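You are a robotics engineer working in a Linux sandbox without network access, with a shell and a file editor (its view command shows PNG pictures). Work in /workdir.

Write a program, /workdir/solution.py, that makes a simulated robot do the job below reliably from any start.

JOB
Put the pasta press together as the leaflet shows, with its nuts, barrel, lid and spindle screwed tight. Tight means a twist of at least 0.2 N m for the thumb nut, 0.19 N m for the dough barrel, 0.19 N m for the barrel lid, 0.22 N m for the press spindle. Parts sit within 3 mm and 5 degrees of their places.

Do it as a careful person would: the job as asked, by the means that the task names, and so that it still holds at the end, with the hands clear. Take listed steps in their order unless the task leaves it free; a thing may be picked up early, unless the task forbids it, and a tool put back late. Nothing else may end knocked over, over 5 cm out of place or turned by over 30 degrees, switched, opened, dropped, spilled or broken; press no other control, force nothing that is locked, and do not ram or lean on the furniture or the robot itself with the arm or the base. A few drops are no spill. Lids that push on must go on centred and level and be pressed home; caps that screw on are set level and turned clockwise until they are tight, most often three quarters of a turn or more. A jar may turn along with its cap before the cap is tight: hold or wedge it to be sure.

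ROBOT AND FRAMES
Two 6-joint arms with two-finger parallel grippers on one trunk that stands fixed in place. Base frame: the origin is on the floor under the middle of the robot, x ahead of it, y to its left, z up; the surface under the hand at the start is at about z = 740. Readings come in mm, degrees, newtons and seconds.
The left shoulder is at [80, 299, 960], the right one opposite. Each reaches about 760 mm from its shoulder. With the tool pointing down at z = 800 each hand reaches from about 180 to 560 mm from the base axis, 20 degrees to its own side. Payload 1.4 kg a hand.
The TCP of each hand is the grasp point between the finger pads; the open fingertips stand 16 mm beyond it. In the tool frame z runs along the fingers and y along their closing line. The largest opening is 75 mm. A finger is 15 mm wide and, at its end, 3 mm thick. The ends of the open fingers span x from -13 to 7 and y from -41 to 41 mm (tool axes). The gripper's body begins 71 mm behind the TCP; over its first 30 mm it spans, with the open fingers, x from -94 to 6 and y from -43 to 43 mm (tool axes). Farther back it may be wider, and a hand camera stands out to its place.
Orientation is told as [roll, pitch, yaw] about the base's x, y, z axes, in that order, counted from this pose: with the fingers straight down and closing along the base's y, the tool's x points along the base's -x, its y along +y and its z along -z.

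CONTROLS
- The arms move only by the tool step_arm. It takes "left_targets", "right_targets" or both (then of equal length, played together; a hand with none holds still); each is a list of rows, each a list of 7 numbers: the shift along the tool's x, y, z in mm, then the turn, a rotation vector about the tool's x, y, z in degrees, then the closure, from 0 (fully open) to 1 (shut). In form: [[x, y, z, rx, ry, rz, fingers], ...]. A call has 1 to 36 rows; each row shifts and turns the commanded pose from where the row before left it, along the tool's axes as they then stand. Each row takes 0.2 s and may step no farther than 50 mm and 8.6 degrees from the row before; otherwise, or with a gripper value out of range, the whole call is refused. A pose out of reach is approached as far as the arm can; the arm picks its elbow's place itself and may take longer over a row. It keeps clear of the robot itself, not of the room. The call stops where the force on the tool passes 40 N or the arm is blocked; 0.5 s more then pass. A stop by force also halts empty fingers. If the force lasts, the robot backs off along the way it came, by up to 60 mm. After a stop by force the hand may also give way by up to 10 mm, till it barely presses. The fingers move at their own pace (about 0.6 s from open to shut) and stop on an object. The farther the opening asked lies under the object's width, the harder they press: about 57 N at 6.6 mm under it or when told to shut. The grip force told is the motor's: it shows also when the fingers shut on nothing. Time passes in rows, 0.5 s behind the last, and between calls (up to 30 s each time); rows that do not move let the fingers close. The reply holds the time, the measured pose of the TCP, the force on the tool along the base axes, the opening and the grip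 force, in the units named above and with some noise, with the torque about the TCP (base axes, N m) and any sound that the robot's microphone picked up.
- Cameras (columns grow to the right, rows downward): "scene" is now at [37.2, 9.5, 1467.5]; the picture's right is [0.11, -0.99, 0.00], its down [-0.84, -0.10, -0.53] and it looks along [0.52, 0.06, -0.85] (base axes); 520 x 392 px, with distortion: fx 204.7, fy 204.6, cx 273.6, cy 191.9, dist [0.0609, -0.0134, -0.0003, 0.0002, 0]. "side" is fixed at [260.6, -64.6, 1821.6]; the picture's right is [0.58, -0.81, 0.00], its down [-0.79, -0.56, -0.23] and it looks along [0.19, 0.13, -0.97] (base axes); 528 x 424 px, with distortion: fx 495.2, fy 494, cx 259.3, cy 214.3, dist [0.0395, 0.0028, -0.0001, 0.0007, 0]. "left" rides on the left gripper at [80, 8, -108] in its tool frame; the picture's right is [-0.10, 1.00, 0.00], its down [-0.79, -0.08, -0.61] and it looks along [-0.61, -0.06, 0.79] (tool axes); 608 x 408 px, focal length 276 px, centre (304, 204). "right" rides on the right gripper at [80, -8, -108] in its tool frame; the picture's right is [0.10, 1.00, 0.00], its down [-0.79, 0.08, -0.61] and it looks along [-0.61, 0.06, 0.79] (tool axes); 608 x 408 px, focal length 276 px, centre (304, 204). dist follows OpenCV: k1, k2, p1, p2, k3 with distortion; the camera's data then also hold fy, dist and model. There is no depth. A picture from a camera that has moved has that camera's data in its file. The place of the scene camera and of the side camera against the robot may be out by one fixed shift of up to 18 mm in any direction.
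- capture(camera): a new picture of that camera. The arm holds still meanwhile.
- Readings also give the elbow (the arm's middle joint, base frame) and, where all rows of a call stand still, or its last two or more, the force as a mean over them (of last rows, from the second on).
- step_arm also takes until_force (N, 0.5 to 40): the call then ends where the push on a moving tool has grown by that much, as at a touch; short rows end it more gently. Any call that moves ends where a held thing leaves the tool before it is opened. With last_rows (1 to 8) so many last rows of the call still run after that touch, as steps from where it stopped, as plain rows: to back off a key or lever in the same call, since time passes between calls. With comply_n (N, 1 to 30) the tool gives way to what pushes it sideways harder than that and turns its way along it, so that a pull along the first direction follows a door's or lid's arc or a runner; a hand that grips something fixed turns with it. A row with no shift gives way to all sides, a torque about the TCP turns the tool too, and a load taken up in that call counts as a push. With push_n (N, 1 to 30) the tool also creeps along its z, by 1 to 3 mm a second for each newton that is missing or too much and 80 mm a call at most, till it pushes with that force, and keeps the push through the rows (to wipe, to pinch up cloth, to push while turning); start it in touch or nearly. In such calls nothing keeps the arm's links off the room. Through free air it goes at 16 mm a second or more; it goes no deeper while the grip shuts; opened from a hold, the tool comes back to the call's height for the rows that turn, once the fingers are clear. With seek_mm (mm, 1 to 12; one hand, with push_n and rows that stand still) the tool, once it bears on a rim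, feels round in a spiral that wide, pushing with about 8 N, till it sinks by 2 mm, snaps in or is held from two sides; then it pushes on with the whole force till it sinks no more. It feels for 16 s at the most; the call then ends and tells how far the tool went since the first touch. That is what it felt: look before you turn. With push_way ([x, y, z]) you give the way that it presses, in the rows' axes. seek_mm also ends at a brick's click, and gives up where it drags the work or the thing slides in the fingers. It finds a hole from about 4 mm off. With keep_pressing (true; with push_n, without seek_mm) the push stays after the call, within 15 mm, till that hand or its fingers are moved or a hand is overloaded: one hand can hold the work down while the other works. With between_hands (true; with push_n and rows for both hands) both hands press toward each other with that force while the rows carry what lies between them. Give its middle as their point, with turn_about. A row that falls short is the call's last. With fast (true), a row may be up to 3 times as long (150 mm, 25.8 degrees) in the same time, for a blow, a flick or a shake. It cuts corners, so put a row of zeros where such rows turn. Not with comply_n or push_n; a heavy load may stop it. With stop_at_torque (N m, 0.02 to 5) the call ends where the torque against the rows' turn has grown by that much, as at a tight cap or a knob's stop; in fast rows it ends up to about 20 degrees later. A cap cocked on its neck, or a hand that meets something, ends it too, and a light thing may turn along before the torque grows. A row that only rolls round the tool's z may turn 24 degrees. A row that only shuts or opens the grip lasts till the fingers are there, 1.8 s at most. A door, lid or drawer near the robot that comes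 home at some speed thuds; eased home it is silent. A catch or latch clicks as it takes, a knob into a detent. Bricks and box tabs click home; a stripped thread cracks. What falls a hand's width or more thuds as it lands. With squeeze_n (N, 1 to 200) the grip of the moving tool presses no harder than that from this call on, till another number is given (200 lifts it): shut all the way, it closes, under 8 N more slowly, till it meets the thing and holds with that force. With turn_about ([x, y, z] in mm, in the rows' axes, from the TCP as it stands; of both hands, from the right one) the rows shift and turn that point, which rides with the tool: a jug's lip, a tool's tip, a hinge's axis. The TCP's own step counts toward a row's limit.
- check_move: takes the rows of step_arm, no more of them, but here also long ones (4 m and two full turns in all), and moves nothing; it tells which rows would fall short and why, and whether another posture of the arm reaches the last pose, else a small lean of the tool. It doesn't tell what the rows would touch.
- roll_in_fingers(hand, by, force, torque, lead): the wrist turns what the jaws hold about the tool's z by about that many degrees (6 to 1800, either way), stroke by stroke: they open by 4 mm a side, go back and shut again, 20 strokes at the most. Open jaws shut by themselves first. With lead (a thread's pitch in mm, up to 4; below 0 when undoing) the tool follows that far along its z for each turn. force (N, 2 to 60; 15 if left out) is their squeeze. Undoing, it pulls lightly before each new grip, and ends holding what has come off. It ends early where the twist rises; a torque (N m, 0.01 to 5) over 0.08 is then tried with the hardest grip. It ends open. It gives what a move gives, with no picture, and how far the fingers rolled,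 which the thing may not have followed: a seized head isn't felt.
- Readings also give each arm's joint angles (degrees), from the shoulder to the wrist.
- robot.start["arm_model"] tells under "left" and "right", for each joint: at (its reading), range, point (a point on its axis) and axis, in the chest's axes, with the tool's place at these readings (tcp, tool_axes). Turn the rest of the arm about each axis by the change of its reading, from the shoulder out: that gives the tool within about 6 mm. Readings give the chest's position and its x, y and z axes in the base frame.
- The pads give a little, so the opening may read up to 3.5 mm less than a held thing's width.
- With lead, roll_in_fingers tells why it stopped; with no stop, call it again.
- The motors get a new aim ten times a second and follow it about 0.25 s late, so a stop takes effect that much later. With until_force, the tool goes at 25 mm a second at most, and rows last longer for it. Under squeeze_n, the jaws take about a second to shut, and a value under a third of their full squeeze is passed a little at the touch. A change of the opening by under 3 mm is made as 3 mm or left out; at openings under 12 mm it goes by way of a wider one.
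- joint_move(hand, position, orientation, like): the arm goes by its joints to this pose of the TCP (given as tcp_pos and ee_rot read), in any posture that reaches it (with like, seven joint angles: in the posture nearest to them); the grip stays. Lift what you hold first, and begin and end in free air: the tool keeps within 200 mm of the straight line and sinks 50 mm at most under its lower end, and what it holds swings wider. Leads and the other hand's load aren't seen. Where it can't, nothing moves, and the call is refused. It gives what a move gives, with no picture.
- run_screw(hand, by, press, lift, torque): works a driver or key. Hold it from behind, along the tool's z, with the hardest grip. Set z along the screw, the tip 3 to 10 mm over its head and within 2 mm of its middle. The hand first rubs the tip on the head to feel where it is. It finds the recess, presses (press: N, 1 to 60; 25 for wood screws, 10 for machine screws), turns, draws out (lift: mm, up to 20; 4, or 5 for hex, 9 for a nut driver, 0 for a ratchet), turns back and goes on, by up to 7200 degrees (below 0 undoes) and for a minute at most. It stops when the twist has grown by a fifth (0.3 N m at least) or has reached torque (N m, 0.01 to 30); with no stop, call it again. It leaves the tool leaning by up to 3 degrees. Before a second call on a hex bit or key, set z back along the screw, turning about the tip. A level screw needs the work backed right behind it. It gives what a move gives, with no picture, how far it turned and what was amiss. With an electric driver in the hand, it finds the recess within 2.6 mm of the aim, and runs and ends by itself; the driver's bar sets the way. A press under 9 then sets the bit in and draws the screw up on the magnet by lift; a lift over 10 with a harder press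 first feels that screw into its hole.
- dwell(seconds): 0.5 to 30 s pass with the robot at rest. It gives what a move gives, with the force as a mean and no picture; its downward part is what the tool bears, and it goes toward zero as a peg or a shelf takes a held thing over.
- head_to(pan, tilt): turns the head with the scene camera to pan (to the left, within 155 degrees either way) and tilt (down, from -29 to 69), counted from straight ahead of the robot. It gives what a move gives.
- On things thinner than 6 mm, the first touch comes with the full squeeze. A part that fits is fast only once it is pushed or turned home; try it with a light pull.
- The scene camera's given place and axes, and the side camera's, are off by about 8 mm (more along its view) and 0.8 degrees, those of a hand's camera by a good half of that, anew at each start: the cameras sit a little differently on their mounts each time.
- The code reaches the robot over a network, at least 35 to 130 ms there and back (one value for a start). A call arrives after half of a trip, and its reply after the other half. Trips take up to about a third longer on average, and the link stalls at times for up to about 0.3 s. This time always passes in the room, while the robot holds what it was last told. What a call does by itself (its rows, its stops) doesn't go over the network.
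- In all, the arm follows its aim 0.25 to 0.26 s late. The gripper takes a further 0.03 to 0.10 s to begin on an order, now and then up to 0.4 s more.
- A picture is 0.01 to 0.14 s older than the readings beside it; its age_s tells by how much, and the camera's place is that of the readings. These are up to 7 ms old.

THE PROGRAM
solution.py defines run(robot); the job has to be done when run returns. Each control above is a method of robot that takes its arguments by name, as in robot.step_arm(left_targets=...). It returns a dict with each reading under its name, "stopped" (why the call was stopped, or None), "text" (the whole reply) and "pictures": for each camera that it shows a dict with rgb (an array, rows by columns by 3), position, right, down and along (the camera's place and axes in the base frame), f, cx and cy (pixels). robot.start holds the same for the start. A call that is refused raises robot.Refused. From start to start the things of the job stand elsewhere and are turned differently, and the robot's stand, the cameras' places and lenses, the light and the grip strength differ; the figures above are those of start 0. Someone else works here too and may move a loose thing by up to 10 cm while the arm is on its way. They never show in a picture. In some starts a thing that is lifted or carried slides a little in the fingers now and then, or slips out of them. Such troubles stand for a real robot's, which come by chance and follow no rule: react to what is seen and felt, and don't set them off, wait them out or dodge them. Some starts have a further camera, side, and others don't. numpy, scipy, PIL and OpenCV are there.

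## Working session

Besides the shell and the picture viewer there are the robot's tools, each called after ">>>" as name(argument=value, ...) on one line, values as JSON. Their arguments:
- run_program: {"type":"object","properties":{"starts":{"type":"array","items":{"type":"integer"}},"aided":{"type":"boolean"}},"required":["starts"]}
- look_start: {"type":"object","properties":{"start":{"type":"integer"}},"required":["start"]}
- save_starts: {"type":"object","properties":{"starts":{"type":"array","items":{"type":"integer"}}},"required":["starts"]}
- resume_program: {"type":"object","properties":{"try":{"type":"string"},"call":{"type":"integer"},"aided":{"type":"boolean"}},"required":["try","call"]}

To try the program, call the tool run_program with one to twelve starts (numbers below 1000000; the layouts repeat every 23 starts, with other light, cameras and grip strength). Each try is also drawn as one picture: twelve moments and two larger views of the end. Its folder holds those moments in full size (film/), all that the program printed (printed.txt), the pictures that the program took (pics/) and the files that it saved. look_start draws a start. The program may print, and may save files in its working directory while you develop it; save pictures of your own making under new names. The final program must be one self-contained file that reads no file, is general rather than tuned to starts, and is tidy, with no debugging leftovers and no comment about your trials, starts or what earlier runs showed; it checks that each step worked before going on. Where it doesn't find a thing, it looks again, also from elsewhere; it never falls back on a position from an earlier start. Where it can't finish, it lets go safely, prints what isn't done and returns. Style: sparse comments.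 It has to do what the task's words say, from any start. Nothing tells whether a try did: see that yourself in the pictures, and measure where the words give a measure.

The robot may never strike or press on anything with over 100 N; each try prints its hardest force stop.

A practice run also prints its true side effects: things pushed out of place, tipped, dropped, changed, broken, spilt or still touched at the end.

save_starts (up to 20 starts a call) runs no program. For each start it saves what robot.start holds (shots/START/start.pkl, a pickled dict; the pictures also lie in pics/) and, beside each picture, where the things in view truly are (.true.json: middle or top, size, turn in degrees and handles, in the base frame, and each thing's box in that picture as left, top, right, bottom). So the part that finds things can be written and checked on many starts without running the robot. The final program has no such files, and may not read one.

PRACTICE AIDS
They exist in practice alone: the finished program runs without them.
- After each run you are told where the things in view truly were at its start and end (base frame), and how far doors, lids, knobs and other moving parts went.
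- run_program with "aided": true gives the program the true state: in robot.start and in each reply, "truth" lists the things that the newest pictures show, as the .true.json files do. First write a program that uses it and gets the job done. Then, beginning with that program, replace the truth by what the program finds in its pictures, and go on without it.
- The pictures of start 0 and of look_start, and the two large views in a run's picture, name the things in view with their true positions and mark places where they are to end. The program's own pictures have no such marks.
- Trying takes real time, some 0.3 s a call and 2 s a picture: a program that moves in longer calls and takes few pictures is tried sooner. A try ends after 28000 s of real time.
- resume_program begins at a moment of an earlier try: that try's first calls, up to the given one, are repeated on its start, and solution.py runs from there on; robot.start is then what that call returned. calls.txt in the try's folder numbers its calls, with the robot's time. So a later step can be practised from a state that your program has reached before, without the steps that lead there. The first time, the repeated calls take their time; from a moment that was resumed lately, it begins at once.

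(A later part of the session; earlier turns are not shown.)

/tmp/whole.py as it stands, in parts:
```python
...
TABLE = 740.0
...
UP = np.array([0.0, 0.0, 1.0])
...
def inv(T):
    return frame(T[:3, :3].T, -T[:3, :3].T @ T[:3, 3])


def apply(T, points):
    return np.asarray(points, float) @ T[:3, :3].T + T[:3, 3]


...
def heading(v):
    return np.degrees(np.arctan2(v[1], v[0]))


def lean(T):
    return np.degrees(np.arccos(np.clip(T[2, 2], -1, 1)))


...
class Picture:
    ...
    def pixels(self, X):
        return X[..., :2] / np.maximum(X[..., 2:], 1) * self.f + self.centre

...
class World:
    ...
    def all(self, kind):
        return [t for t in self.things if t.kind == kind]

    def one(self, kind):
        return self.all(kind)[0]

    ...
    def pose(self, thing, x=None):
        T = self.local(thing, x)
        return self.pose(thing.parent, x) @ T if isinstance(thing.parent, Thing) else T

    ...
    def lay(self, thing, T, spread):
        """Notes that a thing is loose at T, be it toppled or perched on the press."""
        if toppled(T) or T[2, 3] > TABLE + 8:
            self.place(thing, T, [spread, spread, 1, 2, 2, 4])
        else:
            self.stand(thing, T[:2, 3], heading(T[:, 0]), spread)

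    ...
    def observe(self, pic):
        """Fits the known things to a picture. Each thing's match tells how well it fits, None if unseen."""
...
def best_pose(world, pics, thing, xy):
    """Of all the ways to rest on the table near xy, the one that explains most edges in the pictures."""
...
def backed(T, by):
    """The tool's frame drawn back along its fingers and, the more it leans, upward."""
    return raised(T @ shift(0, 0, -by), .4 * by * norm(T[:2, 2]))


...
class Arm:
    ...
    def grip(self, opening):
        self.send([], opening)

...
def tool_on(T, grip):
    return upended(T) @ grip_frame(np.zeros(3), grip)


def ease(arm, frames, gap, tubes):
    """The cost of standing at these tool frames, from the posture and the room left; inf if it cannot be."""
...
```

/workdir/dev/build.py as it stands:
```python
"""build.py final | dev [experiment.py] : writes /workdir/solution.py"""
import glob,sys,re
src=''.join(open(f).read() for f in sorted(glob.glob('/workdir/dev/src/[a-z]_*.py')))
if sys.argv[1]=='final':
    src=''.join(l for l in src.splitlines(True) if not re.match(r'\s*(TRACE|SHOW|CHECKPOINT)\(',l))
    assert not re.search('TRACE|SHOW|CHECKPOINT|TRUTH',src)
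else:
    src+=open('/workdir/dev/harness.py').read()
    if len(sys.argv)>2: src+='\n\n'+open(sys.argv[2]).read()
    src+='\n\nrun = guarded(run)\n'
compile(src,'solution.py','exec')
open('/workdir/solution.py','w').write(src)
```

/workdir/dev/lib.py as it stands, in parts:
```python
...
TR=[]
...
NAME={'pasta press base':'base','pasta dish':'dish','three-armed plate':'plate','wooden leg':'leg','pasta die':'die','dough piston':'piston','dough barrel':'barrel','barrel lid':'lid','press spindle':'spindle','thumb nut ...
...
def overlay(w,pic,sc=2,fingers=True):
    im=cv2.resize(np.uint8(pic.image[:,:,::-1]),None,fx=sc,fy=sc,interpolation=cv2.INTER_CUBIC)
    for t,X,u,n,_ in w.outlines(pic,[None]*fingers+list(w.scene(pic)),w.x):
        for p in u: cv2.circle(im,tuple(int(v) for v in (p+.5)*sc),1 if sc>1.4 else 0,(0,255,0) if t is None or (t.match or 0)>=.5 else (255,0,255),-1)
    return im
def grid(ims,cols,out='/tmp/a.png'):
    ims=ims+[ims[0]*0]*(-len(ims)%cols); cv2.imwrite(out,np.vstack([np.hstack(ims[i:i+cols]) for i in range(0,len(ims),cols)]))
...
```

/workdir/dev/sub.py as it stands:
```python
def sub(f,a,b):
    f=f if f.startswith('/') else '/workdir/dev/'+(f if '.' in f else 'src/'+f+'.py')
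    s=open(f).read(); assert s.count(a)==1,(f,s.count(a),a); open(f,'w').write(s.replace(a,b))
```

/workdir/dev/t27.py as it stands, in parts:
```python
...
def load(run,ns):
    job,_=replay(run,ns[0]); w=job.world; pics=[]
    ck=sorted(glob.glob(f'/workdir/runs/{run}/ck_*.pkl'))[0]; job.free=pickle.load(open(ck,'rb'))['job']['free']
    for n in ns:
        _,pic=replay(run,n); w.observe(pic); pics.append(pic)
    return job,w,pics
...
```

```bash
cd /workdir/dev; cat src/d_finding.py; cat t28.py; cat t27.py; cat exp/x40.py
```

```text
# ---------------------------------------------------------------- finding things

def annulus(inner, outer):
    reach = int(outer / CELL) + 1
    r = CELL * np.hypot(*np.mgrid[-reach:reach + 1, -reach:reach + 1])
    kernel = np.float32(ramp(r - inner, -1, 1) * ramp(outer - r, -1, 1) if inner else ramp(outer - r, -1, 1))
    return kernel / kernel.sum()


def peaks(score, least):
    """The highest spots of a map of the table, as (score, xy)."""
    cells = np.argwhere((score == cv2.dilate(score, np.ones((13, 13)))) & (score > least))
    return sorted(((score[tuple(c)], MAP_CORNER + CELL * c) for c in cells), key=best_first)[:8]


def best_first(scored):
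    return -scored[0]


def hints(pic, shape, floor=TABLE):
    """Places where the picture has the colours of an upright shape."""
    def share(name, inner, outer, z):
        kernel = annulus(inner, outer)
        shown = cv2.filter2D(pic.from_above(pic.clear, floor + z), -1, kernel)
        coloured = cv2.filter2D(pic.from_above(pic.colour(name) * pic.clear, floor + z), -1, kernel)
        return coloured / (255 * np.maximum(shown, .7))

    score = np.prod([share(*patch) for patch in shape.patches], 0)
    name, _, outer, z = shape.patches[0]
    if name != "wood" and floor == TABLE:
        score *= 1 - .9 * share(name, 1.2 * outer + 7, 1.2 * outer + 15, z)
    return peaks(cv2.GaussianBlur(score, (0, 0), 1), .25)


def unexplained(world, pics, free):
    """Spots on the once bare table where the pictures show edges that belong to no known thing."""
    logs = count = 0
    for pic in pics:
        clear = pic.clear.copy()
        for thing, A in world.scene(pic).items():
            rims = part_balls(thing.shape, A)[:, :3]
            if rims[:, 2].min() > 20:
                cv2.fillConvexPoly(clear, cv2.convexHull(np.int32(pic.pixels(rims))), 0)
        clear = cv2.erode(clear, np.ones((7, 7)))
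        slope = np.sqrt(pic.slopes[..., 0] + pic.slopes[..., 2]) / (pic.image.mean(2) + 20)
        edges, shown = (cv2.GaussianBlur(pic.from_above(image, TABLE + 14) * (free > 4), (0, 0), 6)
                        for image in (ramp(slope, .04, .1) * clear, clear))
        logs, count = logs + shown ** 2 * np.log(edges / (shown + .1) + .02), count + shown ** 2
    return peaks(np.exp((logs + .3 * np.log(.02)) / (count + .3)), .06)


def likeness(world, pic, shape, T, slack, frames):
    """How well a shape near the frame T explains a picture, with the shift that it asks for; None if unseen."""
    A = inv(pic.camera) @ T
    middle = apply(A, [[0, 0, shape.patches[0][3]]])
    if not 40 < middle[0, 2] < 600 or norm(pic.pixels(middle) - pic.centre) > 330:
        return None
    X, u, n, sure = pic.edges(shape, A)
    blockers = world.blockers(frames, A, shape)
    shown = pic.visible(X, blockers)
    if np.average(shown, weights=sure) < .65:
        return None
    step, score = pic.best_shift(u[shown], n[shown], sure[shown], np.eye(2) * (slack * pic.f / middle[0, 2]) ** 2)

    def share(name, inner, outer, z, blockers):
        spots = np.vstack([circle(inner + (outer - inner) * k, 12, 60 * k) for k in (.2, .5, .8)])
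        X = apply(A, np.c_[spots, np.full(len(spots), z)])
        X = X[pic.visible(X, blockers)]
        return pic.sample(pic.colour(name), pic.pixels(X) + step).mean() / 255 if len(X) >= 6 else .6

    score *= .25 + .75 * min(share(*patch, blockers) for patch in shape.patches)
    if T[2, 3] < TABLE + 1:
        score *= ramp(share("wood", shape.radius + 5, shape.radius + 15, 0, blockers + [(shape, A)]), 0, .6)
    top = apply(pic.camera, middle[0])
    return max(score, 0), (pic.on_plane(pic.pixels(middle)[0] + step, top[2]) - top)[:2]


def verdict(world, scenes, shape, T, slack):
    """The score of a place over all pictures, and the place made better."""
    fits = [fit for pic, frames in scenes if (fit := likeness(world, pic, shape, T, slack, frames))]
    if not fits:
        return 0, T
    scores = np.array([fit[0] for fit in fits])
    score = (scores ** 2).sum() / (scores.sum() + .1) * min(1, .3 + np.mean(scores > .2))
    return score, shift(*np.average([fit[1] for fit in fits], 0, scores ** 3 + 1e-9), 0) @ T


def best_turn(world, pics, shape, xy, slack):
    def score(yaw):
        return verdict(world, scenes, shape, resting(shape, xy, yaw), slack)[0]

    scenes = [(pic, {}) for pic in sorted(pics, key=lambda pic: norm(pic.camera[:2, 3] - xy))[:10]]
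    return max(max(range(0, shape.period, 4), key=score) + np.arange(-2, 3), key=score)


def best_pose(world, pics, thing, xy):
    """Of all the ways to rest on the table near xy, the one that explains most edges in the pictures."""
    def judge(pic, T, slack):
        A = inv(pic.camera) @ T
        X, u, n, sure = pic.edges(shape, A, world.blockers(scenes[pic], A, shape))
        if len(u) < 8:
            return 0, T
        step, _ = pic.best_shift(u, n, sure, np.eye(2) * (slack * pic.f / A[2, 3]) ** 2)
        there, here = (pic.on_plane(u.mean(0) + k * step, apply(pic.camera, X.mean(0))[2]) for k in (1, 0))
        return (pic.support(u + step, n) - .3 * sure).sum(), shift(*there - here) @ T

    shape, scenes, poses = thing.shape, {pic: world.scene(pic) for pic in pics}, []
    for slack in (5 + shape.radius / 3, 3):
        for tip, pic in product((0, *TIPS.get(thing.kind, ())), pics):
            yaws = range(0, 360 if tip % 180 or tip and shape.period else shape.period or 1, 10)
            for _, T in sorted((judge(pic, resting(shape, xy, yaw, tip), slack) for yaw in yaws), key=best_first)[:3]:
                turned = [spun(T, apply(T, UP * shape.height / 2), angle) for angle in (-4, 0, 4)]
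                poses += [(sum(judge(pic, T, 1.5)[0] for pic in pics), T) for T in turned]
        best = min(poses, key=best_first)[1]
        xy = apply(best, UP * shape.height / 2)[:2]
    TRACE("best pose", sorted({k: round(s) for s, k in sorted((s, round(lean(T))) for s, T in poses)}.items()))
    return best


def candidates(world, pics, thing, slack, floor=TABLE):
    """Likely places of an upright part on the table or, on a higher floor, on the press, as (score, frame)."""
    def vacant(xy):
        if floor == TABLE:
            return all(norm(xy - p) > t.shape.core for t, p in places.items() if t.parent is None)
        return (norm(xy - places[world.one("base")]) < DISC.radius
                and all(norm(xy - p) > shape.core for t, p in places.items() if t.kind == thing.kind))

    shape, scenes = world.with_riders(thing), [(pic, world.scene(pic)) for pic in pics]
    places, tried, found = {t: world.pose(t)[:2, 3] for t in world.things if t.known}, [], []
    for _, xy, pic in sorted(((*hint, pic) for pic in pics for hint in hints(pic, shape, floor)), key=best_first):
        if vacant(xy) and sum(norm(xy - p) < 6 + slack for p in tried) < 2:
            tried.append(xy)
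            score, T = min((verdict(world, [(pic, {})], shape, resting(shape, xy, yaw, 0, floor), 2.5)
                            for yaw in range(0, shape.period or 1, int(np.clip(shape.period / 18, 1, 10)))), key=best_first)
            if score > .15:
                found.append(verdict(world, scenes, shape, T, slack))
    return found


def locate(world, pics, slack, least=.3):
    """Gives the things whose places are not known the best free candidates."""
    kinds = {t.kind: t for t in world.things if not t.known}
    found = [(*c, kind) for kind, thing in kinds.items() for c in candidates(world, pics, thing, slack)]
    taken = []
    for score, T, kind in sorted(found, key=best_first):
        xy, thing = T[:2, 3], next((t for t in world.all(kind) if not t.known), None)
        if thing and score > least and all(norm(xy - p) > .8 * (r + thing.shape.core) for p, r in taken):
            shape, yaw = world.with_riders(thing), heading(world.pose(thing)[:, 0])
            if shape.period:
                yaw += wrap(best_turn(world, pics, shape, xy, 1.5) - yaw, shape.period)
            world.stand(thing, xy, yaw, slack + 1)
            taken.append((xy, shape.core))


def calibrate(world, pics):
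    """Learns the arms' errors and the parts' places together, beginning with the base's red disc."""
    def go_through():
        for pic in sorted(pics, key=lambda pic: norm(pic.camera[:3, 3] - world.pose(base)[:3, 3])):
            world.observe(pic)

    base = world.one("base")
    for pic in pics:
        world.observe(pic)
    spots = [xy for pic in pics for score, xy in hints(pic, DISC)[:1] if score > .5]
    if not spots:
        return
    base.shape = DISC
    world.stand(base, np.median(spots, 0), 0, 25)
    for slack, least in ((5, .45), (2, .3), (1.5, .3)):
        go_through()
        go_through()
        locate(world, pics, slack, least)
        world.doubt(.3)
        if slack == 2:
            base.shape = SHAPES["base"]
            for thing in (t for t in world.things if t.known and t.shape.period):
                xy = world.pose(thing)[:2, 3]
                world.stand(thing, xy, best_turn(world, pics, thing.shape, xy, 1), 2, 2)
    go_through()
from t27 import *
ims=[]
for run,ns,kind,xy in [('035_start63',[730,732,736],'spindle',(724,-364)),('035_start52',[1182,1180,1178],'nut',(428,-104)),('035_start52',[1192,1194,1190],'nut',(306,-176))]:
    job,w,pics=load(run,ns); xy=np.array(xy,float); t=min(w.all(kind),key=lambda t:norm(w.pose(t)[:2,3]-xy)); t.known=False; t0=time.time(); TR.clear()
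    T=best_pose(w,pics,t,xy); print(TR, round(time.time()-t0,1)); w.lay(t,T,2.5); m=[]
    for p in pics*2: w.observe(p); m.append(t.match)
    T=w.pose(t); print(np.array(m,float),apply(T,UP*t.shape.height/2),lean(T),heading(T[:,2]),[(u['centre'],u['tilt'],u['yaw']) for u in job.truth if NAME.get(u['name'])==kind])
    for p in pics:
        w.observe(p); u=np.int32(p.pixels(apply(inv(p.camera),apply(T,UP*t.shape.height/2)))*4); im=np.pad(overlay(w,p,4,False),((160,160),(160,160),(0,0))); ims.append(im[u[1]:u[1]+320,u[0]:u[0]+320])
grid(ims,3)
from lib import *
def load(run,ns):
    job,_=replay(run,ns[0]); w=job.world; pics=[]
    ck=sorted(glob.glob(f'/workdir/runs/{run}/ck_*.pkl'))[0]; job.free=pickle.load(open(ck,'rb'))['job']['free']
    for n in ns:
        _,pic=replay(run,n); w.observe(pic); pics.append(pic)
    return job,w,pics
if __name__=='__main__':
  for run,ns,kind in [('035_start63',[730,732],'spindle'),('035_start63',[730,732,734,736,738],'spindle'),('035_start63',[742,744,746,748,750,752,754,756,758,760,764,766,768,770,772,774,776,778,780,782],'spindle'),('035_start52',[1178,1180],'nut'),('035_start52',[1187,1190],'nut')]:
    job,w,pics=load(run,ns); t=[t for t in w.all(kind) if not t.known][0]; t0=time.time()
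    print(run,ns[:2],[(round(s,2),xy) for s,xy in unexplained(w,pics,job.free)],round(time.time()-t0,1))
    print('   cand',[(round(s,2),T[:3,3]) for s,T in sorted(candidates(w,pics,t,2),key=best_first)][:4],round(time.time()-t0,1))
    print('   truth',[(u['centre'],u['tilt'],u['yaw']) for u in job.truth if NAME.get(u['name'])==kind])
  job,w,pics=load('035_start63',[730,732,736,738]); grid([overlay(w,p,1) for p in pics]+[overlay(w,p,1) for p in load('035_start52',[1178,1180,1182,1187])[2] for w in [load('035_start52',[1178])[1]]],2)
CASES = [("leg", 90), ("nut", 90), ("nut", 180), ("die", 90), ("die", 180), ("barrel", 90), ("barrel", 180), ("piston", 90),
         ("lid", 90), ("lid", 180), ("spindle", 90), ("piston", 180)]


def ALL(kind):
    return [(t["centre"], t["tilt"], round(t["yaw"])) for t in DEV["truth"] if NAME.get(t["name"]) == kind]


def run(robot):
    kind, tip = CASES[(int(os.getcwd().split("start")[-1]) - 92) % 12]
    job = Job(robot)
    world = job.world
    DEV["cap"] = 620
    for arm in job.arms:
        arm.sync()
        arm.follow([inverse(arm.side, station(arm.side, *PARK))])
    job.persist(job.find_all)
    CHECKPOINT(job, "surveyed")
    TRACE("CASE", kind, tip)

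    def cost(arm, thing, T, grip):
        G = tool_on(T, grip)
        return ease(arm, [G, backed(G, 25), backed(G, 55)], grip.hold.opening, obstacles(world, [thing]))

    flip = HOLDS[kind][0]._replace(pinch=max(SHAPES[kind].height - HOLDS[kind][0].pinch + 1.5, 2)) if kind != "piston" else Hold(3, 44, 64)

    def topple():
        moves = []
        for arm, thing in product(job.arms, world.all(kind)):
            spots = spare_spots(world, job.free, thing, world.pose(thing)[:2, 3], [arm.side])[:24:12]
            for takes in list(plan_takes(arm, thing, (30, 45))):
                first, take = takes[0]
                for spot, yaw in product(spots, range(0, 360, 20)) if first < np.inf else ():
                    target, put = raised(resting(thing.shape, spot, yaw, 90), 2 if tip == 180 else 30 if take.hold.width == 26 else 14), take._replace(yaw=0)
                    extra = tip == 180 and min(cost(a, thing, target, Grip(90 - 90 * s, s * t, flip)) for a in job.arms for s in (1, -1) for t in (125, 135))
                    moves.append(Move(first + extra + cost(arm, thing, target, put), arm, thing, take, put, target))
        move = cheapest(moves)
        TRACE("TOPPLE", move.cost, move.take, move.target[:3, 3])
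        job.take(move)
        try:
            job.set_down(move)
        except Setback as s:
            TRACE("toppling", s)
        return move.thing

    def invert(thing):
        moves, T = [], world.pose(thing)
        hold = HOLDS[kind][0]
        hold = hold._replace(pinch=max(thing.shape.height - hold.pinch + 1.5, 2))
        for arm, tilt, s in product(job.arms, (125, 135, 145), (1, -1)):
            take = Grip(90 - 90 * s, s * tilt, flip)
            first = cost(arm, thing, T, take)
            for spot, yaw in product(spare_spots(world, job.free, thing, T[:2, 3], [arm.side])[:24:12], range(0, 360, 20)) if first < np.inf else ():
                target, put = raised(resting(thing.shape, spot, 0, 180), 3), take._replace(yaw=yaw)
                moves.append(Move(first + cost(arm, thing, target, put), arm, thing, take, put, target))
        move = cheapest(moves) if moves else None
        TRACE("INVERT", move and (move.cost, move.take, move.target[:3, 3]))
        if move and move.cost < np.inf:
            job.take(move)
            try:
                job.set_down(move)
            except Setback as s:
                TRACE("inverting", s)

    for attempt in range(3):
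        try:
            if attempt:
                job.recover()
            thing = topple()
            break
        except Setback as s:
            TRACE("SETBACK", s)
    TRACE("LIES", ALL(kind))
    try:
        if tip == 180:
            if not seen(thing):
                Hands.refind(job, thing)
            invert(thing)
    except Setback as s:
        TRACE("SETBACK", s)
    TRACE("LIES", ALL(kind))
    CHECKPOINT(job, "toppled")
    world.x[thing.slot][:2] += [25, -30]
    job.busy, first = thing, [True]

    def step():
        if first:
            first.pop()
            raise Setback("test")
    try:
        job.persist(step)
    finally:
        TRACE("RESULT", kind, tip, world.pose(thing)[:3, 3], lean(world.pose(thing)), ALL(kind))
        print(kind, tip, ALL(kind))
```

```bash
cd /workdir/dev; cat > e.py <<'EOF'
from sub import sub
sub('f_plans', '''        G = tool_on(T, grip)
        return ease(arm, [G, backed(G, 25), backed(G, 55)], grip.hold.opening, tubes)

    def across''', '''        G = tool_on(T, grip)
        if apply(G, HEEL)[2] < TABLE + 12:
            return np.inf
        return ease(arm, [G, backed(G, 25), backed(G, 55)], grip.hold.opening, tubes)

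    def across''')
sub('f_plans', '''in the tool frame

# The ways''', '''in the tool frame
HEEL = np.array([-94.0, 0, -71])  # the corner of the gripper's body

# The ways''')
EOF
python e.py; cat > t32.py <<'EOF'
from t27 import *
ims=[]
for run,ns,kind,xy in [('036_start97',[76,78,80],'barrel',(380,254)),('036_start95',[83,85,87],'die',(391,162)),('036_start103',[99,101,103],'piston',(337,55))]:
    job,w,pics=load(run,ns); xy=np.array(xy,float); t=min(w.all(kind),key=lambda t:norm(w.pose(t)[:2,3]-xy)); t.known=False; t0=time.time(); TR.clear()
    T=best_pose(w,pics,t,xy); print(TR, round(time.time()-t0,1)); w.lay(t,T,2.5); m=[]
    for p in pics*2: w.observe(p); m.append(t.match)
    T=w.pose(t); print(np.array(m,float),apply(T,UP*t.shape.height/2),lean(T),heading(T[:,2]),[(u['centre'],u['tilt'],u['yaw']) for u in job.truth if NAME.get(u['name'])==kind])
    for p in pics:
        w.observe(p); u=np.int32(p.pixels(apply(inv(p.camera),apply(T,UP*t.shape.height/2)))*3); im=np.pad(overlay(w,p,3,False),((200,200),(200,200),(0,0))); ims.append(im[u[1]:u[1]+400,u[0]:u[0]+400])
grid(ims,3)
EOF
cat lib.py; python build.py dev; timeout 500 python t32.py
```

```text
import glob,pickle,sys,time
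_src=''.join(open(f).read() for f in sorted(glob.glob('/workdir/dev/src/[a-z]_*.py')))
open('/tmp/whole.py','w').write(_src)
exec(compile(_src,'/tmp/whole.py','exec'))
TR=[]
def TRACE(*a): TR.append(a)
np.set_printoptions(legacy="1.25")
np.set_printoptions(precision=2,suppress=True,linewidth=190)
NAME={'pasta press base':'base','pasta dish':'dish','three-armed plate':'plate','wooden leg':'leg','pasta die':'die','dough piston':'piston','dough barrel':'barrel','barrel lid':'lid','press spindle':'spindle','thumb nut':'nut','spindle holder':'holder'}
def read_pose(r,h): return frame(Rotation.from_euler('xyz',r[h+'_ee_rot'],degrees=True).as_matrix()@DOWN,r[h+'_tcp_pos'])
def truth_of(t):
    xy=np.array(t['centre'][:2],float)
    if 'plate' in t['name']: xy+=(rz(t['yaw'])@[0,-17.5,0])[:2]
    return NAME.get(t['name']),xy,t['yaw']
def load_old(d):
    log=pickle.load(open(d+'/log.pkl','rb')); pics=[]; truth={}
    for n,k,r in log:
        if 'left_tcp_pos' in r: last=r
        for t in r.get('truth',[]): truth[t['name'],tuple(t['centre'][:2])]=t
        if n=='capture' and k['camera'] in SIDES:
            h=k['camera']; s=SIDES[h]; q=inverse(s,read_pose(last,h)); c=k['cmd'][h]
            pics.append(Picture(r['pictures'][h],s,q,q-inverse(s,frame(c[1],c[0])),last[h+'_finger_gap']))
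    return pics,[truth_of(t) for t in truth.values() if t['name'] in NAME]
def overlay(w,pic,sc=2,fingers=True):
    im=cv2.resize(np.uint8(pic.image[:,:,::-1]),None,fx=sc,fy=sc,interpolation=cv2.INTER_CUBIC)
    for t,X,u,n,_ in w.outlines(pic,[None]*fingers+list(w.scene(pic)),w.x):
        for p in u: cv2.circle(im,tuple(int(v) for v in (p+.5)*sc),1 if sc>1.4 else 0,(0,255,0) if t is None or (t.match or 0)>=.5 else (255,0,255),-1)
    return im
def grid(ims,cols,out='/tmp/a.png'):
    ims=ims+[ims[0]*0]*(-len(ims)%cols); cv2.imwrite(out,np.vstack([np.hstack(ims[i:i+cols]) for i in range(0,len(ims),cols)]))
import json
def layout(s):
    T={}
    for f in glob.glob(f'/workdir/shots/{s}/pics/*.true.json'):
        d=json.load(open(f)); d=d if isinstance(d,list) else d.get('things',d)
        for t in d: T[t['name'],tuple(t['centre'][:2])]=t
    return list(T.values())
def world_of(s):
    w=World()
    for t in layout(s):
        if t['name'] in NAME:
            k,xy,yaw=truth_of(t); th=[u for u in w.all(k) if not u.known]
            if th: w.stand(th[0],xy,yaw,1)
    return w
class FakeRobot: pass
def restore(path):
    d=pickle.load(open(path,'rb')); job=Job.__new__(Job); job.world=w=World(); job.arms=[Arm(job,n) for n in SIDES]
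    def un(v):
        if not (isinstance(v, tuple) and len(v) == 2 and isinstance(v[0], str)):
            return v
        return Grip(*v[1][:2], Hold(*v[1][2])) if v[0] == "grip" else (w.things if v[0] == "thing" else job.arms)[v[1]]
    for o,state in [(w,d["world"]),(job,d["job"]),*zip(w.things,d["things"]),*zip(job.arms,d["arms"])]: vars(o).update({k:un(v) for k,v in state.items()})
    w.P=np.float64(w.P); return job,d
def replay(run,n):
    """the job as it stood before picture n was used, and that picture"""
    run=f'/workdir/runs/{run}'; job,d=restore(f'{run}/st/{n:04d}.pkl'); side,q,lag,gap,f=d['pic']
    pic=Picture(dict(rgb=cv2.imdecode(d['png'],1),f=f,cx=304,cy=204),side,q,lag,gap); job.truth=d['truth']
    return job,pic
def SHOW(*a): pass
def CHECKPOINT(*a): pass
[('best pose', [(0, -12), (90, 235), (180, 72)])] 2.0
[0.95 0.83 0.93 0.95 0.82 0.92] [378.65 227.78 768.89] 89.31121881383159 80.66307545714439 [([380.0, 227.0, 769.0], 90, 170.0)]
[('best pose', [(0, 193), (90, -42), (180, 207)])] 2.9
[0.94 0.96 0.98 0.93 0.97 0.99] [390.9  162.12 749.2 ] 178.74079032294014 148.93744494059212 [([397.0, 158.0, 749.0], 180, 23.0)]
[('best pose', [(0, -7), (90, -25), (126, 33), (180, 138)])] 3.0
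[0.84 0.95 0.92 0.85 0.95 0.92] [331.77  57.34 760.12] 179.30302691958585 -131.05645380347715 [([337.0, 62.0, 761.0], 180, -3.0)]
```

```bash
cd /workdir/dev; grep -n -E "TOPPLE|take die|examined|best pose|RESULT|LIES" ../runs/036_start95/out.txt ../runs/036_start96/out.txt | cut -c1-260; grep -E " look " ../runs/036_start95/out.txt | head -8 | cut -c1-200
```

```text
../runs/036_start95/out.txt:4:70s #47 TOPPLE 2.69 Grip(yaw=-20.593930989075005, tilt=45, hold=Hold(pinch=19.5, width=43, opening=64, wall=0, short=0)) [431.7  180.62 775.5 ]
../runs/036_start95/out.txt:13:114s #57 take die pinch at [-0.13 -0.36  7.71] lean [0.04 0.17 0.1 ]
../runs/036_start95/out.txt:23:131s #68 LIES [([397.0, 158.0, 749.0], 180, 23)]
../runs/036_start95/out.txt:24:131s #68 LIES [([397.0, 158.0, 749.0], 180, 23)]
../runs/036_start95/out.txt:34:173s #87 best pose [(0, 195), (90, -8)]
../runs/036_start95/out.txt:35:173s #87 examined die [0.92 0.93 0.9  0.92 0.93 0.91] [391.3  161.87 748.85] 0.01 
../runs/036_start95/out.txt:36:173s #87 RESULT die 90 [391.3  161.87 740.1 ] 0.01 [([397.0, 158.0, 749.0], 180, 23)]
../runs/036_start96/out.txt:4:73s #47 TOPPLE 7.27 Grip(yaw=-73.64309414443358, tilt=45, hold=Hold(pinch=19.5, width=43, opening=64, wall=0, short=0)) [303.48  91.38 763.5 ]
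../runs/036_start96/out.txt:14:119s #58 take die pinch at [-0.71  0.87  6.96] lean [ 0.08  0.59 -0.71]
../runs/036_start96/out.txt:24:140s #70 LIES [([298.0, 98.0, 762.0], 90, 167)]
../runs/036_start96/out.txt:31:167s #80 best pose [(0, -60), (90, 133)]
../runs/036_start96/out.txt:32:167s #80 examined die [0.82 0.93 0.87 0.84 0.91 0.88] [290.93 102.53 761.29] 90.41 
../runs/036_start96/out.txt:43:191s #92 take die pinch at [-0.91  0.47  7.26] lean [-0.04  0.19  0.68]
../runs/036_start96/out.txt:52:208s #103 LIES [([207.0, 65.0, 749.0], 180, 34)]
../runs/036_start96/out.txt:59:230s #113 examined die [] [199.32  69.99 748.75] 0.0 
../runs/036_start96/out.txt:61:239s #116 best pose [(0, 45), (90, 12)]
../runs/036_start96/out.txt:62:239s #116 examined die [0.88 0.88] [199.43  69.38 748.73] 0.0 
../runs/036_start96/out.txt:63:239s #116 RESULT die 180 [199.43  69.38 739.98] 0.0 [([207.0, 65.0, 749.0], 180, 34)]
108s #51 look base:0.78 leg:0.84 leg:0.96 nut:0.80 die:0.96 barrel:0.91 piston:0.92 lid:0.96
109s #53 look base:0.69 die:0.99 barrel:0.92 piston:0.89 lid:0.96
114s #57 look base:0.88 die:0.96 barrel:0.90 piston:0.88 lid:0.92
118s #60 look base:0.83 die*:0.93 barrel:0.88 piston:0.78
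124s #62 look die*:0.96 barrel:0.82 piston:1.00 lid:0.98
131s #68 look die:0.06 barrel:0.87 piston:0.96 lid:0.99
147s #75 look base:0.87 leg:0.69 leg:0.89 plate:0.93 nut:0.93 nut:0.98 barrel:0.95 piston:0.91 lid:0.98
157s #79 look dish:0.99 barrel:0.87 piston:0.98 lid:0.99 spindle:0.98
```

View /tmp/a.png

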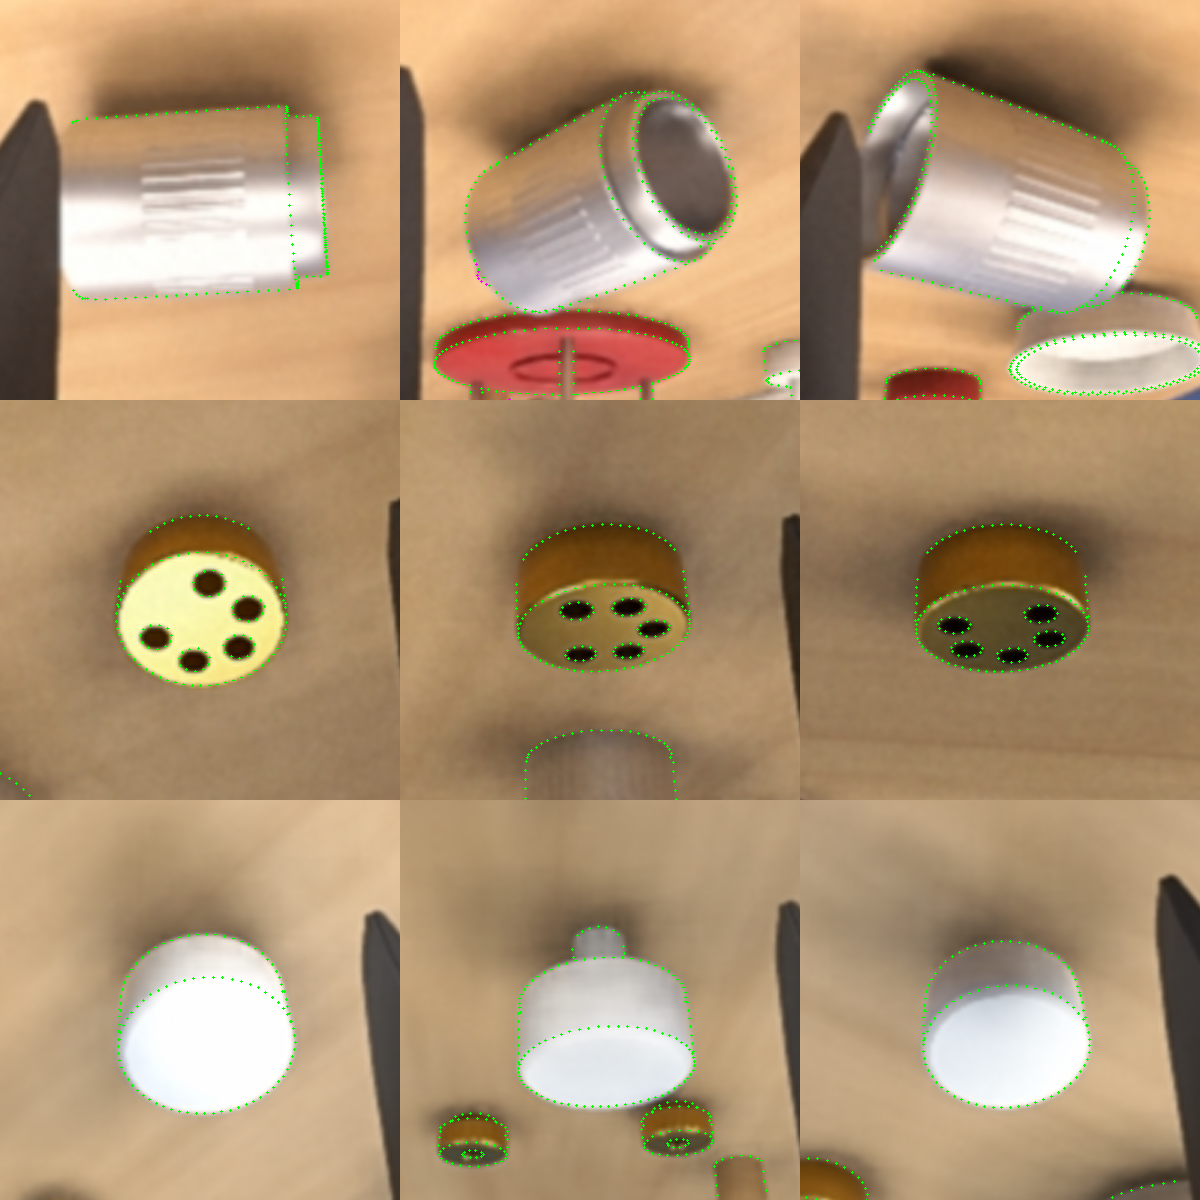

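```bash
cd /workdir/dev; cat > t33.py <<'EOF'
from t27 import *
for run,ns in [('036_start95',[51,53,57]),('036_start95',[51,53]),('036_start96',[52,54,58])]:
  try:
    job,w,pics=load(run,ns); t=w.one('die'); xy=w.pose(t)[:2,3]; t.known=False; TR.clear()
    T=best_pose(w,pics,t,xy+[4,-3]); print(TR)
  except Exception as e: print(e)
EOF
python t33.py; cat fake.py | head -60; (time python fake.py 3) 2>&1 | tail -15
```

```text
[('best pose', [(0, 248), (90, -40), (180, 225)])]
[('best pose', [(0, 152), (90, -23), (180, 142)])]
[Errno 2] No such file or directory: '/workdir/runs/036_start96/st/0052.pkl'
"""fake.py layout [fault rate] : runs /workdir/solution.py (any build) on an ideal robot with stubbed sight"""
import runpy,os,sys,shutil,random
sys.path.insert(0,'/workdir/dev'); import lib, numpy as np, cv2
L=int(sys.argv[1]); RATE=float(sys.argv[2]) if len(sys.argv)>2 else 0; random.seed(L)
D=f'/tmp/fake_start{92+L}'; shutil.rmtree(D,ignore_errors=True); os.makedirs(D); os.chdir(D)
M=runpy.run_path('/workdir/solution.py'); G=M['turn'].__globals__; globals().update({k:v for k,v in G.items() if not k.startswith('__')})
rgb=cv2.imread('/workdir/shots/0/pics/000_left.png')[:,:,::-1].copy(); JOB=[]
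init=Job.__init__
def _init(self,r): JOB.append(self); init(self,r)
Job.__init__=_init
class Robot:
    class Refused(Exception): pass
    def __init__(s):
        s.cmd={h:station(v,*PARK) for h,v in SIDES.items()}; s.q={h:inverse(v,s.cmd[h]) for h,v in SIDES.items()}; s.gap=dict(left=75,right=75); s.t=0; s.tw=0; s.n=0; s.turning=0; s.start=s.reply()
    def reply(s,stopped=None,**k):
        r=dict(time=s.t,stopped=stopped,text='',pictures={},**k)
        for h,v in SIDES.items():
            T=forward(v,s.q[h]); r[h+'_tcp_pos']=T[:3,3].tolist(); r[h+'_ee_rot']=Rotation.from_matrix(T[:3,:3]@DOWN).as_euler('xyz',degrees=True).tolist()
            q=s.q[h]; r[h+'_joint angles']=[-v*q[0],q[1],0,q[2],q[3],90-v*q[4],-v*q[5]]
            r.update({h+'_finger_gap':s.gap[h],h+'_gripper_force':0,h+'_force':[0,0,0],h+'_moment':[0,0,s.tw]})
        return r
    def go(s,h,pulse=False):
        q=inverse(SIDES[h],s.cmd[h])
        if q is None: return
        lag=(Arm.TRAIL+Arm.drag(q))*(1.25 if pulse else 1); d=q+[0,.3+.4*s.turning,.15,0,0,0]-s.q[h]; s.q[h]=s.q[h]+np.sign(d)*np.maximum(abs(d)-lag,0)*(.6 if pulse else 1)
    def step_arm(s,left_targets=None,right_targets=None,fast=False,stop_at_torque=None,**o):
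        h,rows=('left',left_targets) if left_targets else ('right',right_targets); assert 0<len(rows)<=36; arm=JOB[0].arms[h=='right']
        s.n+=bool(stop_at_torque); s.turning=bool(stop_at_torque)
        for i,r in enumerate(rows):
            assert norm(r[:3])<=50*(1+2*fast) and norm(r[3:6])<=8.6*(1+2*fast) and 0<=r[6]<=1,r
            s.cmd[h]=s.cmd[h]@nudge(np.array(r[:6])); s.go(h,sys._getframe(3+('TRACE' in G)*2).f_code.co_name=='pulse'); s.t+=.2
            s.gap[h]=75*(1-r[6]) if r[6]<1 else (arm.taken_by.hold.width-.5 if s.gap[h]>0 and random.random()>RATE/30 else 0)
            if r[6]<1: s.tw=0
            if stop_at_torque and s.n%5==0 and i>len(rows)/2: s.tw=1; return s.reply('torque')
        s.t+=.5; return s.reply()
    def joint_move(s,hand,position,orientation):
        s.cmd[hand]=frame(Rotation.from_euler('xyz',orientation,degrees=True).as_matrix()@DOWN,position); s.go(hand); return s.reply()
    def capture(s,camera): return dict(stopped=None,text='',pictures={camera:dict(rgb=rgb,f=276.,cx=304,cy=204)})
    def dwell(s,seconds): return s.reply()
def observe(w,pic):
    pic.prepare(*w.cameras(pic,w.x))
    for t in w.things: t.match=.2 if t is JOB[0].busy and random.random()<RATE else .9
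World.observe=observe; World.find_heading=lambda *a:None
def calibrate(w,pics):
    src=lib.world_of(L)
    for pic in pics: w.observe(pic)
    for t,u in zip(w.things,src.things):
        if u.known: w.place(t,src.pose(u),np.zeros(6))
def free_table(w,pics):
    free=np.ones(MAP_SIZE,np.uint8); cells=map_cells(); free[cells[...,0]<165]=0; free[cells[...,0]>760]=0
    return CELL*cv2.distanceTransform(np.pad(free,1),cv2.DIST_L2,5)[1:-1,1:-1]
def locate(w,pics,*a,**k):
    for t in w.things:
        if not t.known and t.kind!='holder' and random.random()<.8:
            T=w.pose(t); w.stand(t,SITE[-1]+np.random.normal(size=2)*8 if t.kind=='base' and SITE and norm(SITE[-1]-T[:2,3])<90 else T[:2,3] if not t.parent else (400,250),heading(T[:,0]),1)
def candidates(w,pics,t,slack,floor=TABLE):
    T=w.pose(t); xy=T[:2,3] if T[2,3]<TABLE+40 and gaps_to(w,w.one('base'),T[:2,3])>40 else spare_spots(w,JOB[0].free,t,T[:2,3],[1])[0]
    return [(.6,resting(t.shape,xy))]*(floor==TABLE and random.random()<.8)
def best_pose(w,pics,t,xy): return resting(t.shape,xy,random.random()*360,random.choice((0,0,*TIPS.get(t.kind,()))))
SITE=[]; _ps=plan_site
Setback: the plate does not go in
The pasta press is put together.
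sim time 1230

real	0m24.889s
user	0m24.888s
sys	0m0.148s
```

```bash
cd /workdir/dev; for L in 0 5 7 11 14 19; do echo "== $L"; timeout 200 python fake.py $L 0.03 2>&1 | tail -4 | cut -c1-200; done
```

```text
== 0
Setback: the dish is not where it was
Setback: the leg slipped out
The pasta press is put together.
sim time 931
== 5
Setback: the leg slipped out
The pasta press is put together.
sim time 739
== 7
Setback: the leg is not where it was
Setback: the fingers missed the barrel
The pasta press is put together.
sim time 799
== 11
Setback: the lid is not where it was
Setback: there is no way to stand the lid up
The pasta press is put together.
sim time 1241
== 14
Setback: the nut is not where it was
Setback: the fingers missed the nut
The pasta press is put together.
sim time 1044
== 19
Setback: the fingers missed the nut
Setback: the die slipped out
The pasta press is put together.
sim time 815
```

```bash
cd /workdir/dev; python build.py dev
```

```text
(no output)
```

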